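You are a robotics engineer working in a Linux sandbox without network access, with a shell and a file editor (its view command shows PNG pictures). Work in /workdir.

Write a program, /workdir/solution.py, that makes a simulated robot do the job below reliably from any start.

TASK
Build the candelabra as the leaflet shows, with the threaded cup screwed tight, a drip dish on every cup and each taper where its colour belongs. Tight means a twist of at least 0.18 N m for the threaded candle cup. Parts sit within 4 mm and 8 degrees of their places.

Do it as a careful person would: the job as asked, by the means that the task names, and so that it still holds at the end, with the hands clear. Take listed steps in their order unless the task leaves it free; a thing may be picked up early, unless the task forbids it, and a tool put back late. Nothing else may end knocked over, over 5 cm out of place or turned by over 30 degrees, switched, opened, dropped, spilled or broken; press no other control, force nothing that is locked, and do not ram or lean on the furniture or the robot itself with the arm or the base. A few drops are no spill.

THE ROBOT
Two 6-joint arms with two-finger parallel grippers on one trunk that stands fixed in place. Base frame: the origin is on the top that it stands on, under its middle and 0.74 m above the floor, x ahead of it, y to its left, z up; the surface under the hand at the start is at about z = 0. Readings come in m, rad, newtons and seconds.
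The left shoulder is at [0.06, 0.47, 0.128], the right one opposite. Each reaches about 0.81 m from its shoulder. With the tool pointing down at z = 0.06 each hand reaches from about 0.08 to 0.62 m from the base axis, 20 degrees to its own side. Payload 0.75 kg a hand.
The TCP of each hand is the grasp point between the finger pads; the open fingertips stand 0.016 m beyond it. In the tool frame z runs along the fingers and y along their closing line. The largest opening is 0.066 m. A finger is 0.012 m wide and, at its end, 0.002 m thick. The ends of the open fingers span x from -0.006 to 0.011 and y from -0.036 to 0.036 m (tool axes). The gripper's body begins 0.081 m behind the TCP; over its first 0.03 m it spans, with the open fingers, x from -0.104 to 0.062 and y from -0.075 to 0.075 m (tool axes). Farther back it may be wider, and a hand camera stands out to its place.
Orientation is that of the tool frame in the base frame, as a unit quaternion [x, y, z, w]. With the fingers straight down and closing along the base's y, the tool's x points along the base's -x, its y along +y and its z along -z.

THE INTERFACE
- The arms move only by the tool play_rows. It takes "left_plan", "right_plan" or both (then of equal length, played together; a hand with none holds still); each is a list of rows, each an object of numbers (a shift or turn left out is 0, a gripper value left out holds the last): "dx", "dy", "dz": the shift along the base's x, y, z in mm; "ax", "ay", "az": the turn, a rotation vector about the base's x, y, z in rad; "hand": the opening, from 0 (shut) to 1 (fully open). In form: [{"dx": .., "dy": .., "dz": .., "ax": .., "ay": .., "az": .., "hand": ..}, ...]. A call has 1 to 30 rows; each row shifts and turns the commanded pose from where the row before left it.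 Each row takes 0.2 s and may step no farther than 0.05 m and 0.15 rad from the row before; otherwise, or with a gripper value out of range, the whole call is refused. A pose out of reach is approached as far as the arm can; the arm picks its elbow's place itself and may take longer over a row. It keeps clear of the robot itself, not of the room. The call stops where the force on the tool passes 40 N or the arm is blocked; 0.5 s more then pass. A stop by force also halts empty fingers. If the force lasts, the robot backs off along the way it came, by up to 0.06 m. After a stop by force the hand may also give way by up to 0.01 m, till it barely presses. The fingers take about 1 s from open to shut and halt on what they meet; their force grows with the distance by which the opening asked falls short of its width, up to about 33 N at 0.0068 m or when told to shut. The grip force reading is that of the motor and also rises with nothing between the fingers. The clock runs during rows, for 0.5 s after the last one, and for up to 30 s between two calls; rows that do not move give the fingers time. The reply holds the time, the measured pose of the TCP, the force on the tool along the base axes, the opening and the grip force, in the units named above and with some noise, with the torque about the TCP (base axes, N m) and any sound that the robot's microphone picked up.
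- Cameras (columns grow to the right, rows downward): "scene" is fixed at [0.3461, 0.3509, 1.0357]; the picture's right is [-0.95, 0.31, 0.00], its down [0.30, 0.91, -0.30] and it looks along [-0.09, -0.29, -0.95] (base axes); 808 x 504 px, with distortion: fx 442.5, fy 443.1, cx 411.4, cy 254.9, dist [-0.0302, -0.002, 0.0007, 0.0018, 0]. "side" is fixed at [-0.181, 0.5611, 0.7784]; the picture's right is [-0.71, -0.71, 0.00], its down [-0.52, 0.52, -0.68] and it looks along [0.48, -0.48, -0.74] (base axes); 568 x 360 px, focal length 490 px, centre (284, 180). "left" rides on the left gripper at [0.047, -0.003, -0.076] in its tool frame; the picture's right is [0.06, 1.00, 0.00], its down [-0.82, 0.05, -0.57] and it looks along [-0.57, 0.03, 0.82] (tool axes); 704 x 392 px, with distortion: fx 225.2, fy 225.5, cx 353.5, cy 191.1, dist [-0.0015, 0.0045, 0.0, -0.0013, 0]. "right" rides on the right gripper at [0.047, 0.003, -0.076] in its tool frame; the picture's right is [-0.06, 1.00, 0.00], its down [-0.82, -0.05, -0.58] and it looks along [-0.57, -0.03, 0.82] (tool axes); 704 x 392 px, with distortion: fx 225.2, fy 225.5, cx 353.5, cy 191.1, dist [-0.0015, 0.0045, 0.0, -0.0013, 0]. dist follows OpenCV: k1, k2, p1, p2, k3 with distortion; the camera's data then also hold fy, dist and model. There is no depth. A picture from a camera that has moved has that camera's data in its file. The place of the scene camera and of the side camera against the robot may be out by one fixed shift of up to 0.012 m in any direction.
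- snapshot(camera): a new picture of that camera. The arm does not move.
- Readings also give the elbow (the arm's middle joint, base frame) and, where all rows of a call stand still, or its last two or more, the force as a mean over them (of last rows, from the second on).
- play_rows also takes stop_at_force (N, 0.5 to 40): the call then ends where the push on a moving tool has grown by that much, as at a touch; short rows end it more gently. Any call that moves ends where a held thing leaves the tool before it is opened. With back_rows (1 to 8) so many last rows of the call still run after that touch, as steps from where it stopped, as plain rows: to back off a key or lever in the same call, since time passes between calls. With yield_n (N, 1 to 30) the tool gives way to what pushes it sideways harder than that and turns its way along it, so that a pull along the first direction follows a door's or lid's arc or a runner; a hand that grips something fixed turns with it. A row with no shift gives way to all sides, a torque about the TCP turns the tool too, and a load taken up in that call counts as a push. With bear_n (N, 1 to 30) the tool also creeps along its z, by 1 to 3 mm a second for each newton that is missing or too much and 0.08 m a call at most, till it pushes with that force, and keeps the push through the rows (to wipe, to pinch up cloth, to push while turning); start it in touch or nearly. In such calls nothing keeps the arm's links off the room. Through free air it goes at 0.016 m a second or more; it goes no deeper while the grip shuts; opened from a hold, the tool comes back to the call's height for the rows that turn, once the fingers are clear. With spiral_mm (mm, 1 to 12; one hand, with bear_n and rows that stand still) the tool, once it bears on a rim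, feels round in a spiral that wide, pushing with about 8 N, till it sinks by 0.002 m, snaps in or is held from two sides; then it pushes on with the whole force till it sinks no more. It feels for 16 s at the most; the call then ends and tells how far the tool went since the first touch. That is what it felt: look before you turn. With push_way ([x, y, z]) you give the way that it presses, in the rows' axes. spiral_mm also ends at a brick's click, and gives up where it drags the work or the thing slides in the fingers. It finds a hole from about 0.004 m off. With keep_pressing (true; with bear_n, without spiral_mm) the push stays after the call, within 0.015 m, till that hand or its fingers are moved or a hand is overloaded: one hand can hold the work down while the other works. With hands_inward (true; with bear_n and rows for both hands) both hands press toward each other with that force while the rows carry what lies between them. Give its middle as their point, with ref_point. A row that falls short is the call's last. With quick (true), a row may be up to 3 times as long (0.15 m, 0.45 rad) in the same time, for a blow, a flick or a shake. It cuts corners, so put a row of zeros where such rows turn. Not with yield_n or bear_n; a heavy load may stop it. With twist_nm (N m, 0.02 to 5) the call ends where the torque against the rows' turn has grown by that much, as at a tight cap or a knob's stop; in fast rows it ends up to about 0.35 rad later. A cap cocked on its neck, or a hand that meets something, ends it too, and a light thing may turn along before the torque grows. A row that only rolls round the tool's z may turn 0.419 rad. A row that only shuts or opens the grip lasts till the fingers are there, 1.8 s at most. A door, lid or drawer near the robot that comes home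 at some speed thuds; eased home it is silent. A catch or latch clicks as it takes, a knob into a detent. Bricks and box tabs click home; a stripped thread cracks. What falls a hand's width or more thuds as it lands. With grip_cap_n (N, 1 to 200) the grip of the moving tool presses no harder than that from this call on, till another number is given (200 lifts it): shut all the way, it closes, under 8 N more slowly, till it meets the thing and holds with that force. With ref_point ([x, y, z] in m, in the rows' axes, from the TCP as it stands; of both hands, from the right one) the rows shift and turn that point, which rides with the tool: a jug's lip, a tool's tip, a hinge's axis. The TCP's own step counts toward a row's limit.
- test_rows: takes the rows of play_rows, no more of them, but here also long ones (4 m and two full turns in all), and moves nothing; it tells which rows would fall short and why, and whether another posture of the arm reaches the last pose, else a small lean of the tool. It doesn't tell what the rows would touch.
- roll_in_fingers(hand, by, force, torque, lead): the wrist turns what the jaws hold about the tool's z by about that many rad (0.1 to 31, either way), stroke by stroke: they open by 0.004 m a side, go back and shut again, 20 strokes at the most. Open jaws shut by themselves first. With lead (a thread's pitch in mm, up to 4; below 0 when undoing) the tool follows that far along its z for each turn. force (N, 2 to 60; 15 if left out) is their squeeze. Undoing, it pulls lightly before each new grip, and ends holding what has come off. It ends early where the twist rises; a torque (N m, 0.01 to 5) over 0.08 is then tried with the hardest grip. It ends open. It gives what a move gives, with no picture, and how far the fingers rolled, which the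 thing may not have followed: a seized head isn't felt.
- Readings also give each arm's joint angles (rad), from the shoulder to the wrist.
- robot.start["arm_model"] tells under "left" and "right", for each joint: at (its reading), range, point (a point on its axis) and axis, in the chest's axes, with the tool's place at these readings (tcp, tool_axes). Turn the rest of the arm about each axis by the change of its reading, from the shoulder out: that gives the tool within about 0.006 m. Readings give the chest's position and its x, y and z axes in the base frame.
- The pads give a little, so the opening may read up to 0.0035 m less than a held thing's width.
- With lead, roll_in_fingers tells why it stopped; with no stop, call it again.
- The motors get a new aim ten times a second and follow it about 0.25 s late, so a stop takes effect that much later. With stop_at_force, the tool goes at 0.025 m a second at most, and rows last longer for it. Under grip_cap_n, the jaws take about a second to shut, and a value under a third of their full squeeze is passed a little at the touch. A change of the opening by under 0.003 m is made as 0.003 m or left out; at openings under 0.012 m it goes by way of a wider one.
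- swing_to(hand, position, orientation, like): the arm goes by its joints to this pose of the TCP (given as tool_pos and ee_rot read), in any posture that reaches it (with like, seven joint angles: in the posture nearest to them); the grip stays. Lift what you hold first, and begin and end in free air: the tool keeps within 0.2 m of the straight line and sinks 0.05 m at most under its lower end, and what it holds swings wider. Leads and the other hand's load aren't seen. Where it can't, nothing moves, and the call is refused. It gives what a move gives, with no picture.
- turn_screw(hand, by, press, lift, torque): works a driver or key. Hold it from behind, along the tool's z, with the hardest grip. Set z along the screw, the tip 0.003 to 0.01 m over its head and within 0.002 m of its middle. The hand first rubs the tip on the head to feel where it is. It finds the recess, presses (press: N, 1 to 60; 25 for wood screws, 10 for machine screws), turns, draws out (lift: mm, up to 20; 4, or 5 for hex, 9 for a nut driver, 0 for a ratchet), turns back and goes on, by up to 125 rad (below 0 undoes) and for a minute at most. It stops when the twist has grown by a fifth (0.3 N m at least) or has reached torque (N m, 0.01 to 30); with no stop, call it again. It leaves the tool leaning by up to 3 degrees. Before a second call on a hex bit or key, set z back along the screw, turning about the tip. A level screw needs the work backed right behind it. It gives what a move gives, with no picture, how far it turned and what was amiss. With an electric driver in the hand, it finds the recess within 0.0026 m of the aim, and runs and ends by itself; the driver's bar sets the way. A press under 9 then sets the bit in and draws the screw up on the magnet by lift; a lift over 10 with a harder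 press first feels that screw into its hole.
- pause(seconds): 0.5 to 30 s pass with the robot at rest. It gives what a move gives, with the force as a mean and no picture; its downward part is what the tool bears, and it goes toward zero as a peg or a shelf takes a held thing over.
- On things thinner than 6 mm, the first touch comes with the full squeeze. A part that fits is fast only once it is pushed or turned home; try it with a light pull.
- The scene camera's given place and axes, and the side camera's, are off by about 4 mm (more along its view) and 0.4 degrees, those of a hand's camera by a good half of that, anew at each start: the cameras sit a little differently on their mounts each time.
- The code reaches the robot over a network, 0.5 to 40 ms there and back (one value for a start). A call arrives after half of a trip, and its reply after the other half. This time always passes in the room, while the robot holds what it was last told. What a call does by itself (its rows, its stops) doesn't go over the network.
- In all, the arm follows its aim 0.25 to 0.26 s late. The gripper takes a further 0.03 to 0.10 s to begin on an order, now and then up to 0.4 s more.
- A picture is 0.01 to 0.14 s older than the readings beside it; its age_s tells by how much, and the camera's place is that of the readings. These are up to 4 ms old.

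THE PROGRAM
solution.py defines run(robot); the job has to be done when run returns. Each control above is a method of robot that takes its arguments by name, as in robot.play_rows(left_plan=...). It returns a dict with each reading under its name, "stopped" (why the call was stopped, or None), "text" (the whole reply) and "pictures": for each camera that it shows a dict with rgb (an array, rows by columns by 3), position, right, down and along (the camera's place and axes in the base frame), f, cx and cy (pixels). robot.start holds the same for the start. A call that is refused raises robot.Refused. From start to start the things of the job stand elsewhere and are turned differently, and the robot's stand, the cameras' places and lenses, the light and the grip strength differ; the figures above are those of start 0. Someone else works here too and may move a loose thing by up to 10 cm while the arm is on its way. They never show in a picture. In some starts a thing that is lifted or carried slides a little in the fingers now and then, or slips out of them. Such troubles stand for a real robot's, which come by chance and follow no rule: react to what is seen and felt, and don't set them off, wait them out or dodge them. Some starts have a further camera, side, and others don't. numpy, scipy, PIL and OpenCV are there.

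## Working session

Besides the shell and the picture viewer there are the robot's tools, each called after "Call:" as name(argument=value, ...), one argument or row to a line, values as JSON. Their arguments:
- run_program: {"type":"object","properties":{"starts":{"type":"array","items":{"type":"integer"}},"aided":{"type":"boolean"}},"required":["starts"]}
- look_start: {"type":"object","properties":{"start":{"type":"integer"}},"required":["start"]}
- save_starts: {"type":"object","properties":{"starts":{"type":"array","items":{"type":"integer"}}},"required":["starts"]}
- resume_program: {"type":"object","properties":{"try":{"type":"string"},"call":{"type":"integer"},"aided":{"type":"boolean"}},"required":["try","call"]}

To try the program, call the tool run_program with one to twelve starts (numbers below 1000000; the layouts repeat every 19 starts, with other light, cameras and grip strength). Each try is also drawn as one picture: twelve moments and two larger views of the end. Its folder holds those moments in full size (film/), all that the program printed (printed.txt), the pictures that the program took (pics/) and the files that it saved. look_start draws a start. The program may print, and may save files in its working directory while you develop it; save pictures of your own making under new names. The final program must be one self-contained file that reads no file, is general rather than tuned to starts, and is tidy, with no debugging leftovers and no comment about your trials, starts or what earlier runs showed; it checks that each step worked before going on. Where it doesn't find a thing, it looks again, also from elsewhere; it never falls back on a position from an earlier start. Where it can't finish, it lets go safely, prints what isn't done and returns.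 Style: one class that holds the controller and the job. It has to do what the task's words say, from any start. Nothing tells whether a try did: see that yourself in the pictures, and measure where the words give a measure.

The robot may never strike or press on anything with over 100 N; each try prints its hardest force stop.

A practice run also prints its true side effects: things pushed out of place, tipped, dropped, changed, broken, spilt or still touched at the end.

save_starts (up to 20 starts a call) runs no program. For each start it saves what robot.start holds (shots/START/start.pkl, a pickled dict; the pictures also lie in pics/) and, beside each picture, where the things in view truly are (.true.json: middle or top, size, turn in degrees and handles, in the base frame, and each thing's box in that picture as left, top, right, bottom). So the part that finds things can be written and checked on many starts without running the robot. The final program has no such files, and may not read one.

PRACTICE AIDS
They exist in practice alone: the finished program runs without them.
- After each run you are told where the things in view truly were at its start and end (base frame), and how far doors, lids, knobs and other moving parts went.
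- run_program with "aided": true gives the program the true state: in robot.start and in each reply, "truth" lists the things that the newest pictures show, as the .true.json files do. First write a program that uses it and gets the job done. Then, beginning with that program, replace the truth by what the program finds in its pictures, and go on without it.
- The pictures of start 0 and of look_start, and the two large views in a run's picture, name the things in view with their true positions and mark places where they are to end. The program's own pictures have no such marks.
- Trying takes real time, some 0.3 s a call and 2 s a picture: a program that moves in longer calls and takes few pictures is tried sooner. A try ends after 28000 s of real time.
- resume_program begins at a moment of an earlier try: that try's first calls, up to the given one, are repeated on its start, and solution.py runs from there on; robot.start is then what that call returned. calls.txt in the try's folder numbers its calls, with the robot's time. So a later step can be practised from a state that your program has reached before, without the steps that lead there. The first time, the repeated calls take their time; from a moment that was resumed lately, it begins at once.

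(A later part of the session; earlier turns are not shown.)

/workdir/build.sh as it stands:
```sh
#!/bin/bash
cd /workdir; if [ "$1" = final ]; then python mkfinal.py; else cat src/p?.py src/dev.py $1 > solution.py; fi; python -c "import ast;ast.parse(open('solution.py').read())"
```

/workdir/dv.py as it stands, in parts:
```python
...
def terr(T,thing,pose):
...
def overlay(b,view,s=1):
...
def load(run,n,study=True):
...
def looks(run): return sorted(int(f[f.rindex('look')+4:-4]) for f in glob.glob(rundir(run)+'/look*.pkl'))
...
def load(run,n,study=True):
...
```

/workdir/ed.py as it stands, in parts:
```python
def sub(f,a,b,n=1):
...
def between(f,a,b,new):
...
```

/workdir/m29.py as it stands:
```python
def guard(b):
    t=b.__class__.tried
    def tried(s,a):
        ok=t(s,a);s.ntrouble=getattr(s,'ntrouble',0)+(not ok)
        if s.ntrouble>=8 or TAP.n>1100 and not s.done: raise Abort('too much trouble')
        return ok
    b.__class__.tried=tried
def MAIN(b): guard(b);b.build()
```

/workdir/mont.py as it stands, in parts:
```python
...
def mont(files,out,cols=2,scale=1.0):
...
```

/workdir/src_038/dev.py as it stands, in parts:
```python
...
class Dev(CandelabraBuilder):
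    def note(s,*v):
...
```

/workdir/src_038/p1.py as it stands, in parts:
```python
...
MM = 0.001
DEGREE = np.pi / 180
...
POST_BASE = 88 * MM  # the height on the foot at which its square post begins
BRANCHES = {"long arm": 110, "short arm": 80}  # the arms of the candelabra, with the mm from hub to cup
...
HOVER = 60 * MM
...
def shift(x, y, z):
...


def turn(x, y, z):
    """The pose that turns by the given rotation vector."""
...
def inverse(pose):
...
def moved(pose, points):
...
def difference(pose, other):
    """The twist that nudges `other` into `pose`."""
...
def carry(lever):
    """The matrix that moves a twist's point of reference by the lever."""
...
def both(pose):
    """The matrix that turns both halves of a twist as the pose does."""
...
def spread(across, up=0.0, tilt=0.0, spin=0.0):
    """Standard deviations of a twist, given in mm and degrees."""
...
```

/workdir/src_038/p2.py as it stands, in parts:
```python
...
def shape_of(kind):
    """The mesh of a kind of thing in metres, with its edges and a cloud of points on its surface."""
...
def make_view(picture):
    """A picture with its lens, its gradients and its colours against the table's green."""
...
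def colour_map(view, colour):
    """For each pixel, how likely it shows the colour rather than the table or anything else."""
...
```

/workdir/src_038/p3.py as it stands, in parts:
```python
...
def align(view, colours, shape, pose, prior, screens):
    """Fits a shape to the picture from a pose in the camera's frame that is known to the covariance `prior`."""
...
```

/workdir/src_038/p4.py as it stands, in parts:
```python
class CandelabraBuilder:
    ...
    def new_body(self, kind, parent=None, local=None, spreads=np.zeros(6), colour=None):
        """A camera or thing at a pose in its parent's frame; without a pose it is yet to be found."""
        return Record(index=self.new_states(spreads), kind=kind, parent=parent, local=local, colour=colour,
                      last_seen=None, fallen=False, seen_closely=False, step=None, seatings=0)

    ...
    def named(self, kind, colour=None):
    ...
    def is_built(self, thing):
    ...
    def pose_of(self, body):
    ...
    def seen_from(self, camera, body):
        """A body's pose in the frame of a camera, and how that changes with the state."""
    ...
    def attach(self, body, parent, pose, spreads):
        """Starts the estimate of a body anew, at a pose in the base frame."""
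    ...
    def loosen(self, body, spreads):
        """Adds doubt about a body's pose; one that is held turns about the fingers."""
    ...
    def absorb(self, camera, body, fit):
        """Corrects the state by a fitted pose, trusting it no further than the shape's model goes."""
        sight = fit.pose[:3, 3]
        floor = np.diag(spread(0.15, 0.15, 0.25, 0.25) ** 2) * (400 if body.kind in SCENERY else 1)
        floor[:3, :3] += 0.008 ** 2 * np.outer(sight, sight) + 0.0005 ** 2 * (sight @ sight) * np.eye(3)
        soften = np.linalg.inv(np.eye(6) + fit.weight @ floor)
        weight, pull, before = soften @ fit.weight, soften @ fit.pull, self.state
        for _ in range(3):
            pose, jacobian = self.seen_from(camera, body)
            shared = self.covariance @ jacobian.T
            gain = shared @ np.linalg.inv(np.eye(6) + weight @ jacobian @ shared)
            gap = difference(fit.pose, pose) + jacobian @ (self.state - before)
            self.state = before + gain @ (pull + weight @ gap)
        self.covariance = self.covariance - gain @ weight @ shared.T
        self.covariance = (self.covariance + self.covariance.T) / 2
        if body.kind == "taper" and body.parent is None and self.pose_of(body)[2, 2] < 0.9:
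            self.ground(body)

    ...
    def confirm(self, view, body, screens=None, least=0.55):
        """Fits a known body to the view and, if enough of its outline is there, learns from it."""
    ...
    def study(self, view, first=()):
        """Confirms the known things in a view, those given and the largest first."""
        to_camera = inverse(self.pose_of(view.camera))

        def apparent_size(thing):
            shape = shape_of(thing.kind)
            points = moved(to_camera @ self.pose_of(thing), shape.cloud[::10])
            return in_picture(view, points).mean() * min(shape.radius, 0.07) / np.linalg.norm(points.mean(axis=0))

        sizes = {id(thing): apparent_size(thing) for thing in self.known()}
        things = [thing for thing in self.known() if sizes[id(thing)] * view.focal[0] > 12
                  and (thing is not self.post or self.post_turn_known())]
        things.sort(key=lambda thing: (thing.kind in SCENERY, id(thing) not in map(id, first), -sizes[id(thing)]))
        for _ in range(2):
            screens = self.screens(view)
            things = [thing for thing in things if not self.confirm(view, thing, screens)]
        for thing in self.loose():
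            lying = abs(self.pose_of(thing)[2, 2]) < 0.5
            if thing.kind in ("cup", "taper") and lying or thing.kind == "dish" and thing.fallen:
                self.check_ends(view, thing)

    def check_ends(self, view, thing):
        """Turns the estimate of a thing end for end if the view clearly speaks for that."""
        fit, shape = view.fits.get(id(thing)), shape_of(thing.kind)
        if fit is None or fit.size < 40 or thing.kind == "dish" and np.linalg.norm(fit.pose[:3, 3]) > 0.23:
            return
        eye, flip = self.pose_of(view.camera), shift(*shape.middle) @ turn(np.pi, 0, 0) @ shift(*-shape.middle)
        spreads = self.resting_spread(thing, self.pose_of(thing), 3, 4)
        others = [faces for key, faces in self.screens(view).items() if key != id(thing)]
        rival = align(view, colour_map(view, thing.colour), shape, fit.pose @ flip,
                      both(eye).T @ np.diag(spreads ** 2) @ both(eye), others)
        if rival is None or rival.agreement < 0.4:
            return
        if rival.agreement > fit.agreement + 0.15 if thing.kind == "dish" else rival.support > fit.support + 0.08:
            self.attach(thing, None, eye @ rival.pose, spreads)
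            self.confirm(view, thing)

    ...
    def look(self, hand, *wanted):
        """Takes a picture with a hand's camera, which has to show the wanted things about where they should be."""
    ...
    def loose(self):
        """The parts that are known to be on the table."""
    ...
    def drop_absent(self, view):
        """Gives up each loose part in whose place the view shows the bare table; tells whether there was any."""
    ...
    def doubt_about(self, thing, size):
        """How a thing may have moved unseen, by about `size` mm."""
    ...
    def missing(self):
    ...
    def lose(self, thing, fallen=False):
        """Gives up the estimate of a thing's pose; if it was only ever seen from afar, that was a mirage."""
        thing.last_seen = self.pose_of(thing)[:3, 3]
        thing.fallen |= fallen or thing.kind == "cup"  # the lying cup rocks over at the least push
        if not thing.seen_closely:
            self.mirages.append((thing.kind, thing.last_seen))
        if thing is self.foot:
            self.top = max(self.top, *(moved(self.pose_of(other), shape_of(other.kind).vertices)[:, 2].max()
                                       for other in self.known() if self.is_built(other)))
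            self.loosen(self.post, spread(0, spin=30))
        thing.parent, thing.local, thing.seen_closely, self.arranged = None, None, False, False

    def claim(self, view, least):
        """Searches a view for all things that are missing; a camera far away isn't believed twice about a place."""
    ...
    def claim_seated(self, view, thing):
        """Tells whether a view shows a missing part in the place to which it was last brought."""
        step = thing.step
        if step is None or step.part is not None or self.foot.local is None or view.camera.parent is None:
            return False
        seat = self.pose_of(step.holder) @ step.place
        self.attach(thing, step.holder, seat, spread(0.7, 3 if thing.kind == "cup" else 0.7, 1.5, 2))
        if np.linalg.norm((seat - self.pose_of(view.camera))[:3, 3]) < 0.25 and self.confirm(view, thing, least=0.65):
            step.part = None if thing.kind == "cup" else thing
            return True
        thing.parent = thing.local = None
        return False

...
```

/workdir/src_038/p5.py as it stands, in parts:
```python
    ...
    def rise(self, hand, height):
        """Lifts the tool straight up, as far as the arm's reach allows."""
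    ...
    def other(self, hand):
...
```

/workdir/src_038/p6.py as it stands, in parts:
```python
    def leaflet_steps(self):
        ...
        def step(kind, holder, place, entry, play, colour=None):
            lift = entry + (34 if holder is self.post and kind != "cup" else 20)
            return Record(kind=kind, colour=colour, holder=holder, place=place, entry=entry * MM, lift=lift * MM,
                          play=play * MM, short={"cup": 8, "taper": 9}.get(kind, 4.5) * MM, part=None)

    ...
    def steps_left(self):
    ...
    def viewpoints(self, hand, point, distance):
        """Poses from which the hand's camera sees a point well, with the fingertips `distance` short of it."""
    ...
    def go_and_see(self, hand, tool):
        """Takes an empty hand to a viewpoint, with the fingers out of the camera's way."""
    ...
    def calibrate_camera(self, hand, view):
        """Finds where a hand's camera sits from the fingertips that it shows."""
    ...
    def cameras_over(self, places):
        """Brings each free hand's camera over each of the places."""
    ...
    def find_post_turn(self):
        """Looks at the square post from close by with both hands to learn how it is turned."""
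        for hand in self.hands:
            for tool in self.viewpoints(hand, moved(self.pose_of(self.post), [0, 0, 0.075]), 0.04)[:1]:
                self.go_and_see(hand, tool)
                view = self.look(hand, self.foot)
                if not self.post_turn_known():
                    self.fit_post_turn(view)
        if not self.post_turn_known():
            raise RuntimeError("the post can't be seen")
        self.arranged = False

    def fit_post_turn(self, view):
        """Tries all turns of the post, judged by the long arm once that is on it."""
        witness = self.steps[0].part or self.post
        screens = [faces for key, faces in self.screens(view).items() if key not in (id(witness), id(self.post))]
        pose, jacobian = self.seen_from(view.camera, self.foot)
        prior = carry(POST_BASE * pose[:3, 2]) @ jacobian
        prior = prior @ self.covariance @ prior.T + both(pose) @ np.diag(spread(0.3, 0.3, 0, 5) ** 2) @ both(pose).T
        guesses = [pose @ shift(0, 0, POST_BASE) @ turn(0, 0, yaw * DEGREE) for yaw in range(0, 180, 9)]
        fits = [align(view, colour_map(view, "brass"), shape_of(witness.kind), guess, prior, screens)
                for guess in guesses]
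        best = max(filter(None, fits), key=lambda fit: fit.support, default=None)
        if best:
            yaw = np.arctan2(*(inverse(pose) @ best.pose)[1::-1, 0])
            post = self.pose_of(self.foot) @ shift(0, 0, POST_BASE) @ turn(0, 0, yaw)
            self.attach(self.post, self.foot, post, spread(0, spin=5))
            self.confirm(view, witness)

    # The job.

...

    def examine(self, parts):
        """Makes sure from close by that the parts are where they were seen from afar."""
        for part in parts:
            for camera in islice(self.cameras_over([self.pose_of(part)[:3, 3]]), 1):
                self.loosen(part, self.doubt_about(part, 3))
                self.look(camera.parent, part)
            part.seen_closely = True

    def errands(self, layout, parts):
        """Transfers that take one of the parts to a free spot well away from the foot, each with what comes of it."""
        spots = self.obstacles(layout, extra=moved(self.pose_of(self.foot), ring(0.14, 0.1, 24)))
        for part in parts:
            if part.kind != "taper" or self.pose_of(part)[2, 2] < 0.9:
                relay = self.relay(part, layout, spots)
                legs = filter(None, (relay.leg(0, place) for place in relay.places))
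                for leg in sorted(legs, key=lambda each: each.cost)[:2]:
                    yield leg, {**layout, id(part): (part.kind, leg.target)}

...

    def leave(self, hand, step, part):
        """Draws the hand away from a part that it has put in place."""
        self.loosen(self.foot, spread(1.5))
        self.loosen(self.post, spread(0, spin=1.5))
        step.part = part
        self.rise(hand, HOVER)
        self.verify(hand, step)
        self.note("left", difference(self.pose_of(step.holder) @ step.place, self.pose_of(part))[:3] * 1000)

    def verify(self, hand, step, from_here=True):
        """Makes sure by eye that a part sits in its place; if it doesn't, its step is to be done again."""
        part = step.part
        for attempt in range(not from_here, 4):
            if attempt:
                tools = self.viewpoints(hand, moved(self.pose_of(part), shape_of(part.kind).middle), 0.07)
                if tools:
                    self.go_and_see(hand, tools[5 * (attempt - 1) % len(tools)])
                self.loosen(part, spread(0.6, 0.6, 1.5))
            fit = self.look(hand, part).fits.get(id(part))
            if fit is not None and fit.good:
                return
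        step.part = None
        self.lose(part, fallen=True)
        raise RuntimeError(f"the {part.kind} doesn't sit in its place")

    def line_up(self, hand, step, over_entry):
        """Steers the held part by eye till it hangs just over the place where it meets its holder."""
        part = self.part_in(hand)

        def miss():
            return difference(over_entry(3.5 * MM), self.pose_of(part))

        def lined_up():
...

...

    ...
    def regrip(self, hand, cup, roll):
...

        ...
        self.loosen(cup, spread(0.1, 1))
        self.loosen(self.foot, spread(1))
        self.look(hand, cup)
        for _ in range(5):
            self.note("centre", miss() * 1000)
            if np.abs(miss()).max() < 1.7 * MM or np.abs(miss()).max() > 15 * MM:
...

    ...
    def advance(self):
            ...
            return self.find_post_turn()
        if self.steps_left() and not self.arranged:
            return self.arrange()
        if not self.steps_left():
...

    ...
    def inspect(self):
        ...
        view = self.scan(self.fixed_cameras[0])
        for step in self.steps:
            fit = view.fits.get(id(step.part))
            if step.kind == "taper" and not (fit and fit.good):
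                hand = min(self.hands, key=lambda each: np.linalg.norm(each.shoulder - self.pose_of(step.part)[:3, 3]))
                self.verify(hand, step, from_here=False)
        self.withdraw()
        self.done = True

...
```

```bash
cd /workdir; cat > c2.py <<'E'
from dv import *
run='039_start108';P='runs/038_start108/pics/'
def pic(name):
    d=json.load(open(P+name+'.json'));d['rgb']=cv2.imread(P+name+'.png')[:,:,::-1].copy();return d
b,_=load(run,6,False)
for n,name in zip((6,7,10,13,18,21,24),('008_scene','009_side','014_left','018_left','024_right','028_right','032_scene')):
    o,ov=load(run,n,False)
    for h,g in zip(b.hands,o.hands):
        for k in ('angles','joint_errors','backlash','gap'): setattr(h,k,getattr(g,k))
    v=make_view(pic(name));v.fits={};v.rgb=pic(name)['rgb'];v.camera=[c for c in b.fixed_cameras+[h.camera for h in b.hands] if c.kind==ov.camera.kind][0]
    b.study(v)
    if n<24: b.claim(v,.62)
    else: b.drop_absent(v)
    if v.camera.parent: b.calibrate_camera(v.camera.parent,v)
    print(name,[(t.colour,b.pose_of(t)[:3,3].round(3).tolist(),round(terr(ov.truth,t,b.pose_of(t))),v.fits.get(id(t)) and round(v.fits[id(t)].agreement,2)) for t in b.named('taper') if t.local is not None],[t.kind for t in b.missing()])
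    cv2.imwrite(f'v/o{n}.png',overlay(b,v))
E
python c2.py
```

```text
008_scene [('pink', [0.415, -0.208, 0.008], 15, None), ('pink', [0.358, -0.071, 0.008], 7, None), ('blue', [0.345, -0.014, 0.008], 12, None), ('blue', [0.397, -0.16, 0.008], 13, None), ('cream', [0.626, 0.211, 0.008], 416, None)] []
009_side [('pink', [0.412, -0.215, 0.008], 9, np.float64(0.46)), ('pink', [0.354, -0.078, 0.008], 9, np.float64(0.38)), ('blue', [0.341, -0.021, 0.008], 8, np.float64(0.74)), ('blue', [0.394, -0.168, 0.008], 8, np.float64(0.25)), ('cream', [0.623, 0.206, 0.008], 410, np.float64(0.03))] []
014_left [('pink', [0.412, -0.218, 0.008], 7, None), ('pink', [0.355, -0.081, 0.008], 10, None), ('blue', [0.342, -0.023, 0.008], 5, None), ('blue', [0.394, -0.17, 0.008], 5, None), ('cream', [0.624, 0.203, 0.008], 408, None)] []
018_left [('pink', [0.416, -0.219, 0.008], 4, np.float64(0.58)), ('pink', [0.36, -0.08, 0.008], 3, np.float64(0.71)), ('blue', [0.345, -0.025, 0.008], 2, np.float64(0.94)), ('blue', [0.398, -0.171, 0.008], 3, np.float64(0.55)), ('cream', [0.627, 0.201, 0.008], 408, None)] []
024_right [('pink', [0.417, -0.223, 0.008], 0, np.float64(1.0)), ('pink', [0.36, -0.083, 0.008], 5, None), ('blue', [0.345, -0.028, 0.008], 2, None), ('blue', [0.398, -0.174, 0.008], 1, None), ('cream', [0.628, 0.198, 0.008], 407, None)] []
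028_right [('pink', [0.414, -0.223, 0.008], 3, None), ('pink', [0.358, -0.081, 0.008], 5, np.float64(0.78)), ('blue', [0.343, -0.027, 0.008], 3, np.float64(0.67)), ('blue', [0.396, -0.173, 0.008], 2, None), ('cream', [0.627, 0.199, 0.008], 406, np.float64(0.07))] []
032_scene [('pink', [0.414, -0.222, 0.008], 3, np.float64(0.89)), ('pink', [0.358, -0.081, 0.008], 6, np.float64(0.53)), ('blue', [0.343, -0.027, 0.008], 3, np.float64(0.8)), ('blue', [0.396, -0.173, 0.008], 3, np.float64(0.64)), ('cream', [0.626, 0.199, 0.008], 406, np.float64(0.53))] []
```

```bash
cd /workdir; P=runs/038_start108/pics; python mont.py v/m.png 3 0.7 v/o24.png v/o21.png $P/055_left.png $P/057_left.png $P/067_left.png $P/072_left.png; sed -n '30,64p' runs/038_start108/calls.txt | tr '\n' ';'; sed -n 1,91p src/p3.py
```

```text
30 74.4 s swing_to;31 81.4 s play_rows;32 83.7 s play_rows;33 83.7 s snapshot;34 84.1 s snapshot;35 108.0 s snapshot;36 138.8 s swing_to;37 145.8 s play_rows;38 147.9 s play_rows;39 148.6 s swing_to;40 158.3 s play_rows;41 158.3 s snapshot;42 160.3 s play_rows;43 160.3 s snapshot;44 161.8 s play_rows;45 162.7 s play_rows;46 163.8 s play_rows;47 166.3 s play_rows;48 167.8 s play_rows;49 168.8 s play_rows;50 169.7 s play_rows;51 171.6 s play_rows;52 171.6 s snapshot;53 171.9 s snapshot;54 173.1 s swing_to;55 181.6 s play_rows;56 181.6 s snapshot;57 183.3 s swing_to;58 189.8 s play_rows;59 190.6 s swing_to;60 197.5 s play_rows;61 199.0 s play_rows;62 199.0 s snapshot;63 199.4 s snapshot;64 229.4 s snapshot;def grounded(kind, attitude):
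    """The pose in which a thing that is turned so touches the table, with its middle over the origin."""
    shape = shape_of(kind)
    x, y, _ = moved(attitude, shape.middle)
    return shift(-x, -y, -moved(attitude, shape.vertices)[:, 2].min()) @ attitude


def rests_of(kind, fallen):
    """For each way in which a kind of thing may rest, its poses over the origin of the table."""
    if kind == "leaflet":
        return [[turn(0, 0, yaw * DEGREE) for yaw in range(-40, 40, 2)]]
    ways = []
    for tilt in RESTS.get(kind, (0,))[:None if fallen else 1]:
        rest = shift(0, 0, 8 * MM * (kind == "taper" and tilt == 0)) @ grounded(kind, turn(tilt * DEGREE, 0, 0))
        span = np.pi * (tilt % 180 > 0 or kind in (*BRANCHES, "rack"))
        yaws = np.arange(0, span + 0.01, 9 * MM / shape_of(kind).radius)
        for ends in (0, np.pi) if tilt % 180 else (0,):  # a lying thing looks much the same end for end
            ways.append([turn(0, 0, ends + yaw) @ rest for yaw in yaws])
    return ways


def probes_of(kind, rest):
    """Points that show the colour of a resting thing, and points round it that don't."""
    if kind == "leaflet":  # only its lower part stands out against the table
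        def frame(margin):
            places = [(across, -margin) for across in np.linspace(-195, 195, 16)]
            places += [(side * (210 + margin), up) for side in (1, -1) for up in np.linspace(15, 90, 8)]
            return moved(rest, np.array(places) @ [[0, 1, 0], [0.524, 0, 0.852]] * MM)

        return frame(-10), frame(12)
    cloud, ways = moved(rest, shape_of(kind).cloud), ring(1, 0, 16)
    return cloud[np.linspace(0, len(cloud) - 1, 48).astype(int)], cloud[(cloud @ ways.T).argmax(axis=0)] + 9 * MM * ways


def likely_poses(view, to_camera, colours, kind, rests, count):
    """The poses on the table in which a shape covers its colour best, and no more than that, with their scores."""
    step = (8 if kind == "leaflet" else 3) * MM
    spots = np.stack(np.meshgrid(*[np.arange(low, high, step) for low, high in TABLE], [0.0]), axis=-1).reshape(-1, 3)
    nearby = cv2.dilate(colours, np.ones((7, 7), np.uint8))
    middles = moved(to_camera, spots + [0, 0, probes_of(kind, rests[0])[0][:, 2].mean()])
    pixels = np.clip(project(view, middles), 0, view.size - 1).astype(int)
    spots = spots[in_picture(view, middles, 0) & (nearby[pixels[:, 1], pixels[:, 0]] > 0.4)][:30000]
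    if not len(spots):
        return []
    scores, origins = [], moved(to_camera, spots)[:, None]
    for rest in rests:
        inside, around = (sample(colours, project(view, np.float32(origins + probes @ to_camera[:3, :3].T)))
                          for probes in probes_of(kind, rest))
        scores.append(inside.mean(axis=1) - 0.8 * around.mean(axis=1))
    best, scores, poses = np.argmax(scores, axis=0), np.max(scores, axis=0), []
    while len(poses) < count and scores.max() > 0.15:
        peak = scores.argmax()
        poses.append((scores[peak], shift(*spots[peak]) @ rests[best[peak]]))
        scores[np.linalg.norm(spots - spots[peak], axis=1) < 15 * MM] = 0
    return poses


def align(view, colours, shape, pose, prior, screens):
    """Fits a shape to the picture from a pose in the camera's frame that is known to the covariance `prior`."""
    line = contour(view, shape, pose, screens, most=150)
    if line.rim.sum() < 12:
        return None
    motion = pixel_jacobian(view, pose, line.points)
    values, vectors = np.linalg.eigh(prior)
    root, twist = vectors * np.sqrt(np.maximum(values, 0)), np.zeros(6)
    blur = np.sqrt(((motion @ root) ** 2).sum(axis=(1, 2)).mean())
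    if blur > 1.2:
        pixels, random, draw = project(view, moved(pose, line.points)), np.random.default_rng(0), np.zeros(6)
        for scale, count in ((1.4, 60 * blur ** 2), (min(1.0, 4 / blur), 500), (min(0.5, 1.5 / blur), 300)):
            draws = np.vstack([draw, draw + scale * random.standard_normal((int(min(count, 6000)), 6))])
            shifts = np.float32(draws @ root.T) @ np.float32(motion.reshape(-1, 6).T)
            scores = likeness(view, colours, line, np.float32(pixels) + shifts.reshape(len(draws), -1, 2))
            draw = draws[np.argmax(scores - 0.004 * (draws ** 2).sum(axis=1))]
        twist = root @ draw
    for reaches in ((4, 3, 3), (2, 2, 2)):
        line = contour(view, shape, nudged(pose, twist), screens)
        if line.rim.sum() < 12:
            return None
        for reach in reaches:
            weight, pull, agreement, support = edge_evidence(view, nudged(pose, twist), line, reach)
            pull = pull + weight @ twist
            twist = prior @ np.linalg.solve(np.eye(6) + weight @ prior, pull)
    pose = nudged(pose, twist)
    pixels = project(view, moved(pose, line.points))[None]
    inner = pixels[:, line.rim] - 1.5 * line.normals[line.rim]
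    return Record(pose=pose, weight=weight, pull=pull - weight @ twist, agreement=agreement, size=line.rim.sum(),
                  support=support, score=likeness(view, colours, line, pixels)[0], colour=sample(colours, inner).mean(),
                  table=sample(view.colours["table"], inner).mean())


@lru_cache(maxsize=None)
```

View /workdir/v/m.png

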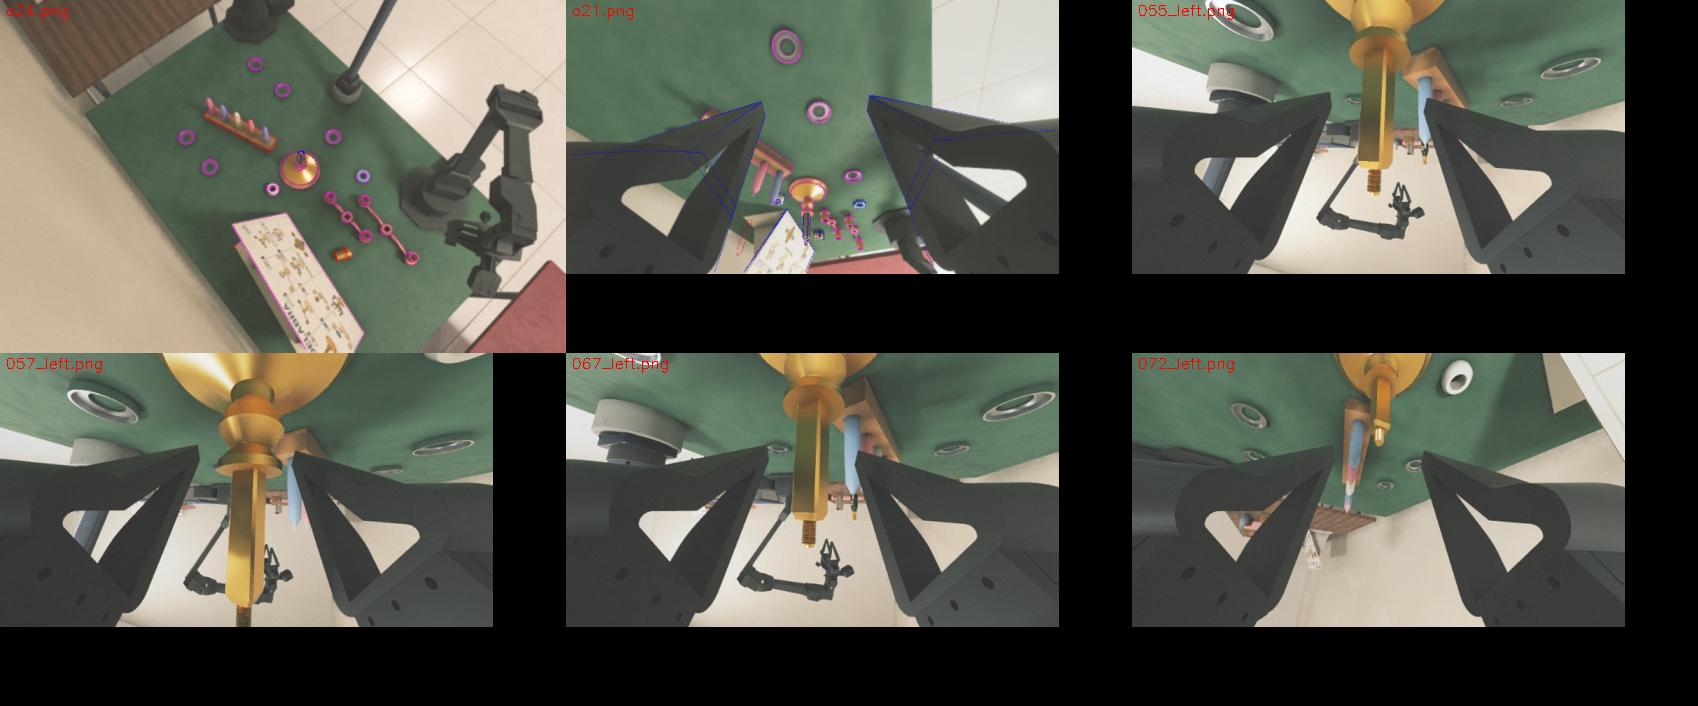

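```bash
cd /workdir; cat > c3.py <<'E'
import re,glob,numpy as np
rows=[]
for f in sorted(glob.glob('runs/037*/log.txt')+glob.glob('runs/039*/log.txt')):
    on=False
    for l in open(f):
        if ' leg collar' in l: on=True
        m=re.match(r'   look (\d+) (left|right): (.*)',l)
        if on and m:
            a=[int(x) for x in re.findall(r'(?:lon|sho)[+!](\d+)',m[3])]
            if a: rows.append((max(a),f[5:-8],m[1],m[3][:110]))
a=np.array([r[0] for r in rows]);print(len(a),np.percentile(a,[0.5,1,2,5,10,50]))
for r in sorted(rows)[:14]: print(r)
E
python c3.py; grep -n "leaflet" src/p1.py src/p2.py; grep -n "def spread" -A6 src/p1.py
```

```text
1292 [29.82 37.82 45.   56.   63.   76.  ]
(9, '037_start47', '210', 'foo+97 lon!9 cup!42 col+65')
(18, '037_start39', '201', 'foo!16 lon!18 cup+82 rac!12')
(20, '037_start50', '521', 'foo+90 sho!20 tap+97 rac+70')
(22, '037_start53', '222', 'lea+75 foo+65 lon!22 cup+76 tap!100')
(26, '037_start47', '385', 'foo+58 lon!26 rac+100 dis+57')
(27, '037_start47', '496', 'foo!34 lon!27 sho!19 tap+73 tap+88 tap!77 tap+91 tap+61 rac+67 dis+72 dis+96 dis+90')
(28, '037_start38', '180', 'lea+90 foo+58 lon!28 cup+91 tap+80')
(32, '037_start39', '722', 'lea+86 foo+84 lon!32 bea!6 tap+98 rac+85 dis!33')
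(32, '037_start51', '782', 'lea!32 foo+85 lon!32 bea!94 tap+100 rac+99')
(34, '037_start40', '307', 'foo+75 lon!34 tap+79 tap+86 tap+81 tap+87 tap+85 rac+89 dis+100')
(34, '037_start47', '356', 'foo+90 lon!34 tap+76 tap!25 rac+97 dis+99 dis!65')
(36, '037_start43', '453', 'foo+97 sho!36 dis+91 dis+92')
(36, '037_start51', '776', 'foo+82 lon!36 bea!67 tap+97 rac+100')
(38, '037_start38', '588', 'lea+72 foo+98 lon!38 tap+98 rac+62')
src/p1.py:1:"""Builds the candelabra of the leaflet with a two-armed robot.
src/p1.py:61:THINGS = [("leaflet", "white"), ("foot", "brass"), ("long arm", "brass"), ("short arm", "brass"), ("cup", "brass"),
src/p1.py:65:SCENERY = ("leaflet", "rack")
src/p2.py:63:        "leaflet": [prism([(0, 3, -210, 210, 0), (155, 158, -210, 210, 252)])],
src/p2.py:107:                  cloud=surface_points(corners, (10 if kind in ("leaflet", "trunk", "plinth") else 4) * MM))
134:def spread(across, up=0.0, tilt=0.0, spin=0.0):
135-    """Standard deviations of a twist, given in mm and degrees."""
136-    return np.array([across * MM, across * MM, up * MM, tilt * DEGREE, tilt * DEGREE, spin * DEGREE])
137-
138-
139-def pointing(tilt):
140-    """The tool with its fingers down, leaning by `tilt` towards +x, closing along y."""
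```

```bash
cd /workdir; cat > e_20.py <<'E'
from ed import *
sub('p4','''last_seen=None, fallen=False, seen_closely=False, step=None, seatings=0)''','''last_seen=None, fallen=False, seen_closely=False, witnesses=set(), step=None, seatings=0)''')
sub('p4','''        weight, pull, before = soften @ fit.weight, soften @ fit.pull, self.state
''','''        weight, pull, before = soften @ fit.weight, soften @ fit.pull, self.state
        body.witnesses.add(camera.kind)
''')
sub('p4','''        for _ in range(2):
            screens = self.screens(view)
            things = [thing for thing in things if not self.confirm(view, thing, screens)]
''','''        for again in (False, True):
            screens = self.screens(view)
            things = [thing for thing in things if not self.confirm(view, thing, screens)]
            for thing in things if not again else ():
                if thing.kind in BRANCHES and self.is_built(thing) and self.check_turn(view, thing):
                    things.remove(thing)
                    break
''')
sub('p4','''    def check_ends(self, view, thing):''','''    def check_turn(self, view, arm):
        """Looks further round for an arm of the candelabra that doesn't fit the view; tells whether it is found."""
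        if view.fits[id(arm)] is None or view.fits[id(arm)].size < 40:
            return False
        before = self.covariance.copy()
        self.loosen(self.post, spread(0, spin=10))
        if self.confirm(view, arm, least=0.65):
            return True
        self.covariance = before
        return False

    def check_ends(self, view, thing):''')
sub('p4','''        thing.parent, thing.local, thing.seen_closely, self.arranged = None, None, False, False
''','''        thing.parent, thing.local, thing.seen_closely, thing.witnesses = None, None, False, set()
        self.arranged = False
''')
sub('p6','''short={"cup": 8, "taper": 9}.get(kind, 4.5) * MM, part=None)''','''short={"cup": 8, "taper": 9}.get(kind, 4.5) * MM, part=None, checked=False)''')
sub('p4','''            step.part = None if thing.kind == "cup" else thing
''','''            step.part, step.checked = None if thing.kind == "cup" else thing, True
''')
sub('p6','''        guesses = [pose @ shift(0, 0, POST_BASE) @ turn(0, 0, yaw * DEGREE) for yaw in range(0, 180, 9)]
''','''        guesses = [self.seen_from(view.camera, self.post)[0] @ turn(0, 0, yaw * DEGREE) for yaw in range(-90, 90, 9)]
''')
between('p6','    def examine(self, parts):','    def errands(self','''    def doubtful(self):
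        """The parts that only one camera has seen, and only from afar."""
        return [part for part in self.loose() if not part.seen_closely and len(part.witnesses) < 2]

    def examine(self, parts):
        """Makes sure from close by that the parts are where they were seen from afar."""
        for part in parts:
            for camera in self.cameras_over([self.pose_of(part)[:3, 3]]):
                self.loosen(part, self.doubt_about(part, 3))
                if self.tried(lambda: self.look(camera.parent, part)) or part.local is None:
                    break
            else:
                if len(part.witnesses) < 2:
                    self.lose(part)
            part.seen_closely = part.local is not None

''')
sub('p6','''        if self.steps_left() and not self.arranged:
''','''        for step in self.steps:
            if step.part and not step.checked:
                return self.verify(step)
        if self.doubtful():
            return self.examine(self.doubtful())
        if self.steps_left() and not self.arranged:
''')
between('p6','    def leave(self, hand, step, part):','    def line_up(self','''    def leave(self, hand, step, part):
        """Draws the hand away from a part that it has put in place."""
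        self.loosen(self.foot, spread(1.5))
        self.loosen(self.post, spread(0, spin=5 if part.kind == "cup" else 1.5))
        step.part, step.checked = part, False
        self.rise(hand, HOVER)
        if not self.check_seat(hand, step):
            self.verify(step, hand)
        self.note("left", difference(self.pose_of(step.holder) @ step.place, self.pose_of(part))[:3] * 1000)

    def check_seat(self, hand, step):
        """Tells whether a hand's camera shows a step's part in its place."""
        fit = self.look(hand, step.part).fits.get(id(step.part))
        step.checked = fit is not None and fit.good
        return step.checked

    def verify(self, step, hand=None):
        """Looks from several sides whether a part sits in its place; if it doesn't, its step is to be done again."""
        part = step.part
        middle = moved(self.pose_of(part), shape_of(part.kind).middle)
        hand = hand or min(self.hands, key=lambda each: np.linalg.norm(each.shoulder - middle))
        for each in (hand, self.other(hand)):
            for tool in self.viewpoints(each, middle, 0.07)[:11 if each is hand else 1:5]:
                self.loosen(part, spread(0.6, 0.6, 1.5))
                if self.tried(lambda: self.go_and_see(each, tool)) and self.check_seat(each, step):
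                    return
        step.part = None
        self.lose(part, fallen=True)
        raise RuntimeError(f"the {part.kind} doesn't sit in its place")

''')
sub('p6','''        self.loosen(self.foot, spread(1))
        self.look(hand, cup)
''','''        self.loosen(self.foot, spread(1))
        self.loosen(self.post, spread(0, spin=4))  # the candelabra may creep round with the cup
        self.look(hand, cup)
''')
sub('p6','''                hand = min(self.hands, key=lambda each: np.linalg.norm(each.shoulder - self.pose_of(step.part)[:3, 3]))
                self.verify(hand, step, from_here=False)
''','''                self.verify(step)
''')
E
cp -r src src_039; python e_20.py; cat ed.py; grep -n "class Record\|Record =\|import" src/p1.py; ./build.sh m29.py; awk 'length>120' src/p?.py
```

```text
def sub(f,a,b,n=1):
    f='/workdir/src/'+f+'.py';s=open(f).read();assert s.count(a)>=1,(f,a);assert n==0 or s.count(a)==1,('many',f,a);open(f,'w').write(s.replace(a,b))
def between(f,a,b,new):
    f='/workdir/src/'+f+'.py';s=open(f).read();i=s.index(a);j=s.index(b,i+1) if b else len(s);open(f,'w').write(s[:i]+new+s[j:])
7:from functools import lru_cache
8:from itertools import chain, islice
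9:from types import SimpleNamespace as Record
11:import cv2
12:import numpy as np
13:from scipy.spatial import cKDTree
14:from scipy.spatial.transform import Rotation
        self.note("leg", step.kind, route[0].hand.name, len(route), route[0].cost, np.degrees(np.arccos(-route[0].take[2, 2])))
```

```bash
cd /workdir; cat > e_21.py <<'E'
from ed import *
between('p4','        for again in (False, True):','        for thing in self.loose():\n            lying','''        for _ in range(2):
            screens = self.screens(view)
            things = [thing for thing in things
                      if not (self.confirm(view, thing, screens) or self.check_turn(view, thing))]
''')
between('p4','    def check_turn(self, view, arm):','    def check_ends(','''    def check_turn(self, view, thing):
        """Looks further round the post for an arm on it that doesn't fit the view; tells whether it is found."""
        fit = view.fits[id(thing)]
        if thing.kind not in BRANCHES or not self.is_built(thing) or fit is None or fit.size < 40:
            return False
        before = self.covariance.copy()
        self.loosen(self.post, spread(0, spin=10))
        if self.confirm(view, thing, least=0.65):
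            return True
        self.covariance = before
        return False

''')
E
python e_21.py; cat >> dv.py <<'E'
_load3=load
def load(run,n,study=True):
    b,v=_load3(run,n,False)
    for t in b.things+b.fixtures+[f for h in b.hands for f in h.fingers]: t.__dict__.setdefault('witnesses',set())
    if study: b.study(v)
    return b,v
E
cat > c4.py <<'E'
from dv import *
def yaw(b): P=b.pose_of(b.post);return np.degrees(np.arctan2(P[1,0],P[0,0]))
for run in sys.argv[2:]:
  out=[];calls=0;found=[];rec=[]
  for n in looks(run)[::int(sys.argv[1])]:
    b,v=load(run,n,False)
    if not b.steps[0].part or b.foot.local is None or not v.camera.parent: continue
    y0=yaw(b);hit=[];ct=b.check_turn
    def spy(view,t):
        r=ct(view,t)
        if r: hit.append(t.kind)
        return r
    b.check_turn=spy;b.study(v);calls+=1
    if hit: found.append((n,round(yaw(b)-y0,1)))
    seen=any(v.fits.get(id(t)) and v.fits[id(t)].size>40 for t in b.named('long arm')+b.named('short arm') if b.is_built(t));y1=yaw(b)
    if seen and calls%3==0:
        b,v=load(run,n,False);b.post.local=b.post.local@turn(0,0,14*DEGREE*(1 if calls%2 else -1));b.study(v);rec.append(abs((yaw(b)-y1+180)%360-180))
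  print(run,calls,'turns',found,'recovered %d/%d'%(sum(r<2 for r in rec),len(rec)),np.round([r for r in rec if r>=2]),flush=True)
E
export OMP_NUM_THREADS=1 OPENBLAS_NUM_THREADS=1; python -c "import dv"; (timeout 500 python c4.py 1 039_start102 037_start47 > v/a.txt 2>&1 & timeout 500 python c4.py 1 039_start108 037_start39 > v/b.txt 2>&1; wait); cat v/a.txt v/b.txt
```

```text
039_start102 153 turns [] recovered 11/33 [13. 14. 14. 14. 14. 14. 14. 14. 14. 14. 14. 14. 14. 14. 14. 14. 14. 14. 14. 14. 14. 14.]
037_start47 140 turns [(213, np.float64(-2.9)), (215, np.float64(-0.5)), (221, np.float64(-2.7)), (317, np.float64(-1.0)), (322, np.float64(-1.3)), (327, np.float64(-1.3)), (333, np.float64(-1.3)), (338, np.float64(-1.0)), (484, np.float64(-0.3)), (567, np.float64(1.5)), (602, np.float64(0.2)), (617, np.float64(0.1))] recovered 11/32 [14. 14. 14. 14. 14. 15. 14. 14. 14. 14. 14. 14. 14. 14. 14. 14. 14. 14. 14. 14. 14.]
039_start108 174 turns [(405, np.float64(-0.6)), (747, np.float64(-0.2)), (755, np.float64(0.1)), (767, np.float64(-0.7)), (779, np.float64(-1.3))] recovered 16/43 [14. 14. 14.  3. 14. 14. 14. 14. 14. 14. 14. 14. 14. 14. 14. 14. 14. 14. 14. 14. 14. 14. 13. 14. 14. 14. 14.]
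037_start39 169 turns [] recovered 18/36 [14. 14.  2. 14. 14. 14. 14. 14. 14. 14. 14. 14. 14.  5. 14. 14. 14. 14.]
```

```bash
cd /workdir; cat > c5.py <<'E'
from dv import *
def yaw(b): P=b.pose_of(b.post);return np.degrees(np.arctan2(P[1,0],P[0,0]))
run='039_start102'
for n in looks(run)[100::9]:
    b,v=load(run,n,False)
    if not b.steps[0].part or not v.camera.parent: continue
    b.study(v);arms=[t for t in b.named('long arm')+b.named('short arm') if b.is_built(t)]
    s=' '.join('%s %d/%.2f'%(t.kind[:3],v.fits[id(t)].size,v.fits[id(t)].agreement) for t in arms if v.fits.get(id(t)));y1=yaw(b)
    b,v=load(run,n,False);b.post.local=b.post.local@turn(0,0,14*DEGREE);cf=b.confirm;log=[]
    def spy(view,t,screens=None,least=.55):
        r=cf(view,t,screens,least);f=view.fits[id(t)]
        if t.kind in BRANCHES and f: log.append('%s%s %d/%.2f'%(t.kind[:3],'W'*(least>.6),f.size,f.agreement))
        return r
    b.confirm=spy;b.study(v);print(n,s,'|',round(yaw(b)-y1),log)
E
python c5.py; grep -n "def likeness" -A14 src/p2.py;  grep -n "def contour" -A32 src/p2.py
```

```text
381  | 14 []
412 lon 181/0.41 sho 91/0.70 | 14 ['lon 201/0.50', 'lonW 180/0.46', 'sho 96/0.31', 'shoW 91/0.58', 'lon 203/0.39', 'lonW 182/0.43', 'sho 98/0.34', 'shoW 90/0.42']
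447  | 14 []
481 lon 209/0.67 | 14 ['lon 199/0.38', 'lonW 198/0.60', 'lon 202/0.36', 'lonW 200/0.56']
508 lon 249/0.76 sho 137/0.88 | 14 ['sho 169/0.30', 'shoW 134/0.26', 'lon 254/0.20', 'lonW 257/0.50', 'sho 165/0.23', 'shoW 132/0.30', 'lon 222/0.18', 'lonW 248/0.54']
539  | -1 ['sho 42/0.19', 'lon 83/0.04', 'lonW 20/0.75']
571  | 13 ['sho 15/0.33']
607  | 14 []
664 lon 103/0.82 sho 166/0.67 | 14 ['sho 111/0.24', 'shoW 220/0.54', 'lon 129/0.05', 'lonW 154/0.40', 'sho 116/0.14', 'shoW 224/0.43', 'lon 129/0.02', 'lonW 158/0.37']
740 lon 66/0.65 sho 106/0.80 | 14 ['sho 85/0.44', 'shoW 124/0.38', 'sho 132/0.13', 'shoW 104/0.49']
768 lon 176/0.78 sho 60/0.77 | 14 ['sho 51/0.18', 'shoW 87/0.38', 'lon 125/0.22', 'lonW 215/0.54', 'sho 50/0.16', 'shoW 87/0.39', 'lon 126/0.21', 'lonW 213/0.57']
250:def likeness(view, colours, line, pixels):
251-    """Scores placings (rows of pixels) of a contour by the colour step and the edge along it."""
252-    inner, outer = (sample(colours, pixels + side * line.grain[:, None] * line.normals) for side in (-1.3, 1.7))
253-    x, y = line.normals.T
254-    strength = np.einsum("ijk,jk->ij", sample(view.gradients, pixels), np.float32(np.c_[x * x, 2 * x * y, y * y]))
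255-    edge = np.sqrt(np.clip(strength, 0, 100)) / 10
256-    step = (inner - outer) @ line.outline / max(line.outline.sum(), 0.2 * len(x))
257-    return (step + edge[:, line.rim].sum(axis=1) / max(line.rim.sum(), 1)) / 2
258-
259-
260-def nearest_edges(view, pixels, normals, reach):
261-    """How far along its normal the likeliest edge lies from each pixel, and how strong that edge is."""
262-    steps = np.arange(-reach - 1, reach + 1.01, 0.5)
263-    lines = pixels[:, None] + steps[:, None] * normals[:, None]
264-    profile = sum(sample(view.image, lines + side * normals[:, None, ::-1] * [1, -1]) for side in (-1, 0, 1)) / 3
219:def contour(view, shape, pose, screens, most=400):
220-    """Visible points on a shape's silhouette and creases, with their outward normals in the picture."""
221-    front = ((((inverse(pose)[:3, 3] - shape.centres) * shape.normals).sum(axis=1) > 0) & ~shape.mirrors)[shape.faces]
222-    rim = front[:, 0] != front[:, 1]
223-    vertices = moved(pose, shape.vertices)
224-    chosen = np.flatnonzero((rim | front[:, 0] & shape.creased) & (vertices[shape.edges, 2] > 0.02).all(axis=1))
225-    ends = project(view, vertices)[shape.edges[chosen]]
226-    inside = (ends.max(axis=1) > 0).all(axis=1) & (ends.min(axis=1) < view.size).all(axis=1)
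227-    chosen, ends = chosen[inside], ends[inside]
228-    lengths = np.minimum(np.linalg.norm(ends[:, 1] - ends[:, 0], axis=1), 400) + 1e-9
229-    step = max(2.0, lengths.sum() / most / 2)
230-    marks = np.arange(step / 2, lengths.sum(), step)
231-    which = np.searchsorted(np.cumsum(lengths), marks)
232-    share = ((np.cumsum(lengths)[which] - marks) / lengths[which])[:, None]
233-    chosen = chosen[which]
234-    start, end = vertices[shape.edges[chosen, 0]], vertices[shape.edges[chosen, 1]]
235-    points = start * share + end * (1 - share)
236-    keep = in_picture(view, points)
237-    keep[keep] = ~hidden([screen(shape, pose), *screens], points[keep])
238-    chosen, points, tangents = chosen[keep], points[keep], (end - start)[keep]
239-    pixels = project(view, points)
240-    normals = (project(view, points + 1e-3 * tangents) - pixels)[:, ::-1] * [1, -1]
241-    normals /= np.linalg.norm(normals, axis=1, keepdims=True) + 1e-12
242-    outward = shape.normals[shape.faces[chosen]].sum(axis=1) @ pose[:3, :3].T
243-    normals[((project(view, points + 1e-5 * outward) - pixels) * normals).sum(axis=1) < 0] *= -1
244-    beside = points + np.c_[2 * normals / view.focal * points[:, 2:], np.zeros(len(points))]
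245-    grain = np.maximum(FINEST_STEP * view.focal[0] / points[:, 2], 1)
246-    return Record(points=moved(inverse(pose), points), normals=normals, grain=grain, rim=rim[chosen],
247-                  outline=rim[chosen] & (shape.mirrors.any() | ~hidden([screen(shape, pose)], 3 * beside)))
248-
249-
250-def likeness(view, colours, line, pixels):
251-    """Scores placings (rows of pixels) of a contour by the colour step and the edge along it."""
```

```bash
cd /workdir; cat > e_22.py <<'E'
from ed import *
between('p4','        for _ in range(2):\n            screens = self.screens(view)','        for thing in self.loose():\n            lying','''        for again in (False, True):
            if again:
                self.check_turn(view, [thing for thing in things if thing.kind in BRANCHES and self.is_built(thing)])
            screens = self.screens(view)
            things = [thing for thing in things if not self.confirm(view, thing, screens)]
''')
between('p4','    def check_turn(self, view, thing):','    def check_ends(','''    def check_turn(self, view, arms):
        """Looks further round the post for arms on it that don't fit the view."""
        for arm in arms:
            fit = view.fits[id(arm)]
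            if fit and fit.size > 40 and self.fit_post_turn(view, arm, range(-18, 19, 6), fit.agreement + 0.15):
                return

    def fit_post_turn(self, view, witness, turns, least):
        """Tries turns of the post (degrees), judged by it or an arm on it; tells whether one of them fits."""
        screens = [faces for key, faces in self.screens(view).items() if key not in (id(witness), id(self.post))]
        pose, (foot, jacobian) = self.seen_from(view.camera, witness)[0], self.seen_from(view.camera, self.foot)
        prior = carry((pose - foot)[:3, 3]) @ jacobian
        prior = prior @ self.covariance @ prior.T + both(pose) @ np.diag(spread(0.5, 0.5, 0, 5) ** 2) @ both(pose).T
        fits = [align(view, colour_map(view, "brass"), shape_of(witness.kind), pose @ turn(0, 0, yaw * DEGREE), prior,
                      screens) for yaw in turns]
        best = max(filter(None, fits), key=lambda fit: fit.support, default=None)
        if best is None or best.agreement < max(least, 0.5):
            return False
        before, local = (self.state.copy(), self.covariance.copy()), self.post.local
        yaw = np.arctan2(*(inverse(pose) @ best.pose)[1::-1, 0])
        self.attach(self.post, self.foot, self.pose_of(self.post) @ turn(0, 0, yaw), spread(0, spin=5))
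        if self.confirm(view, witness):
            return True
        (self.state, self.covariance), self.post.local = before, local
        return False

''')
between('p6','    def fit_post_turn(self, view):','    # The job.','')
sub('p6','''                    self.fit_post_turn(view)
''','''                    self.fit_post_turn(view, self.steps[0].part or self.post, range(-90, 90, 9), 0.5)
''')
E
python e_22.py; sed -i 's/ct=b.check_turn/ct=b.fit_post_turn/; s/def spy(view,t):/def spy(view,t,*a):/; s/r=ct(view,t)/r=ct(view,t,*a)/; s/b.check_turn=spy/b.fit_post_turn=spy/' c4.py
export OMP_NUM_THREADS=1 OPENBLAS_NUM_THREADS=1; python -c "import dv"; (timeout 550 python c4.py 1 039_start102 037_start47 > v/a.txt 2>&1 & timeout 550 python c4.py 1 039_start108 037_start39 > v/b.txt 2>&1; wait); cat v/a.txt v/b.txt | sed 's/np.float64//g'; grep -n "def find_post_turn" -A14 src/p6.py
```

```text
039_start102 153 turns [] recovered 30/33 [31. 14. 14.]
037_start47 140 turns [(213, (-2.8)), (215, (-2.8)), (221, (-2.9)), (317, (-1.0)), (322, (-1.3)), (327, (-1.3)), (333, (-1.3)), (338, (-0.8)), (356, (-28.8)), (383, (-1.3)), (411, (0.2)), (484, (-0.5)), (617, (0.2)), (667, (-0.3))] recovered 28/32 [14. 14. 14. 14.]
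039_start108 174 turns [(747, (-0.8)), (755, (-1.1)), (767, (-1.0)), (779, (-1.0))] recovered 34/43 [14. 14. 14. 14. 14. 14. 14.  6. 14.]
037_start39 169 turns [(243, (0.4)), (349, (1.5)), (351, (1.1)), (359, (4.3))] recovered 30/36 [14. 14.  8. 14. 14. 14.]
198:    def find_post_turn(self):
199-        """Looks at the square post from close by with both hands to learn how it is turned."""
200-        for hand in self.hands:
201-            for tool in self.viewpoints(hand, moved(self.pose_of(self.post), [0, 0, 0.075]), 0.04)[:1]:
202-                self.go_and_see(hand, tool)
203-                view = self.look(hand, self.foot)
204-                if not self.post_turn_known():
205-                    self.fit_post_turn(view, self.steps[0].part or self.post, range(-90, 90, 9), 0.5)
206-        if not self.post_turn_known():
207-            raise RuntimeError("the post can't be seen")
208-        self.arranged = False
209-
210-    # The job.
211-
212-    def arrange(self):
```

```bash
cd /workdir; cat > c6.py <<'E'
from dv import *
def yaw(b): P=b.pose_of(b.post);return np.degrees(np.arctan2(P[1,0],P[0,0]))
ims=[]
for a in sys.argv[1:]:
    run,n=a.split(':');n=int(n)
    b,v=load(run,n,False);y0=yaw(b);ct=b.fit_post_turn
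    def spy(view,t,*a):
        f=view.fits[id(t)];r=ct(view,t,*a);g=view.fits[id(t)];print(n,t.kind,f.size,round(f.agreement,2),round(f.support,2),'->',r,g.size,round(g.agreement,2),round(g.support,2),round(g.colour,2),round(yaw(b)-y0,1));return r
    b.fit_post_turn=spy;b.study(v);ims.append(overlay(b,v))
mont(ims,'v/m.png',2,1)
E
python c6.py 037_start47:356 037_start47:213 037_start39:359 037_start39:349
```

```text
356 long arm 108 0.34 0.16 -> True 123 0.61 0.32 0.5 -28.8
213 short arm 233 0.54 0.25 -> True 234 0.8 0.37 0.71 -1.7
359 short arm 185 0.41 0.24 -> True 179 0.59 0.29 0.42 4.3
349 short arm 188 0.44 0.26 -> True 183 0.71 0.32 0.52 1.5
```

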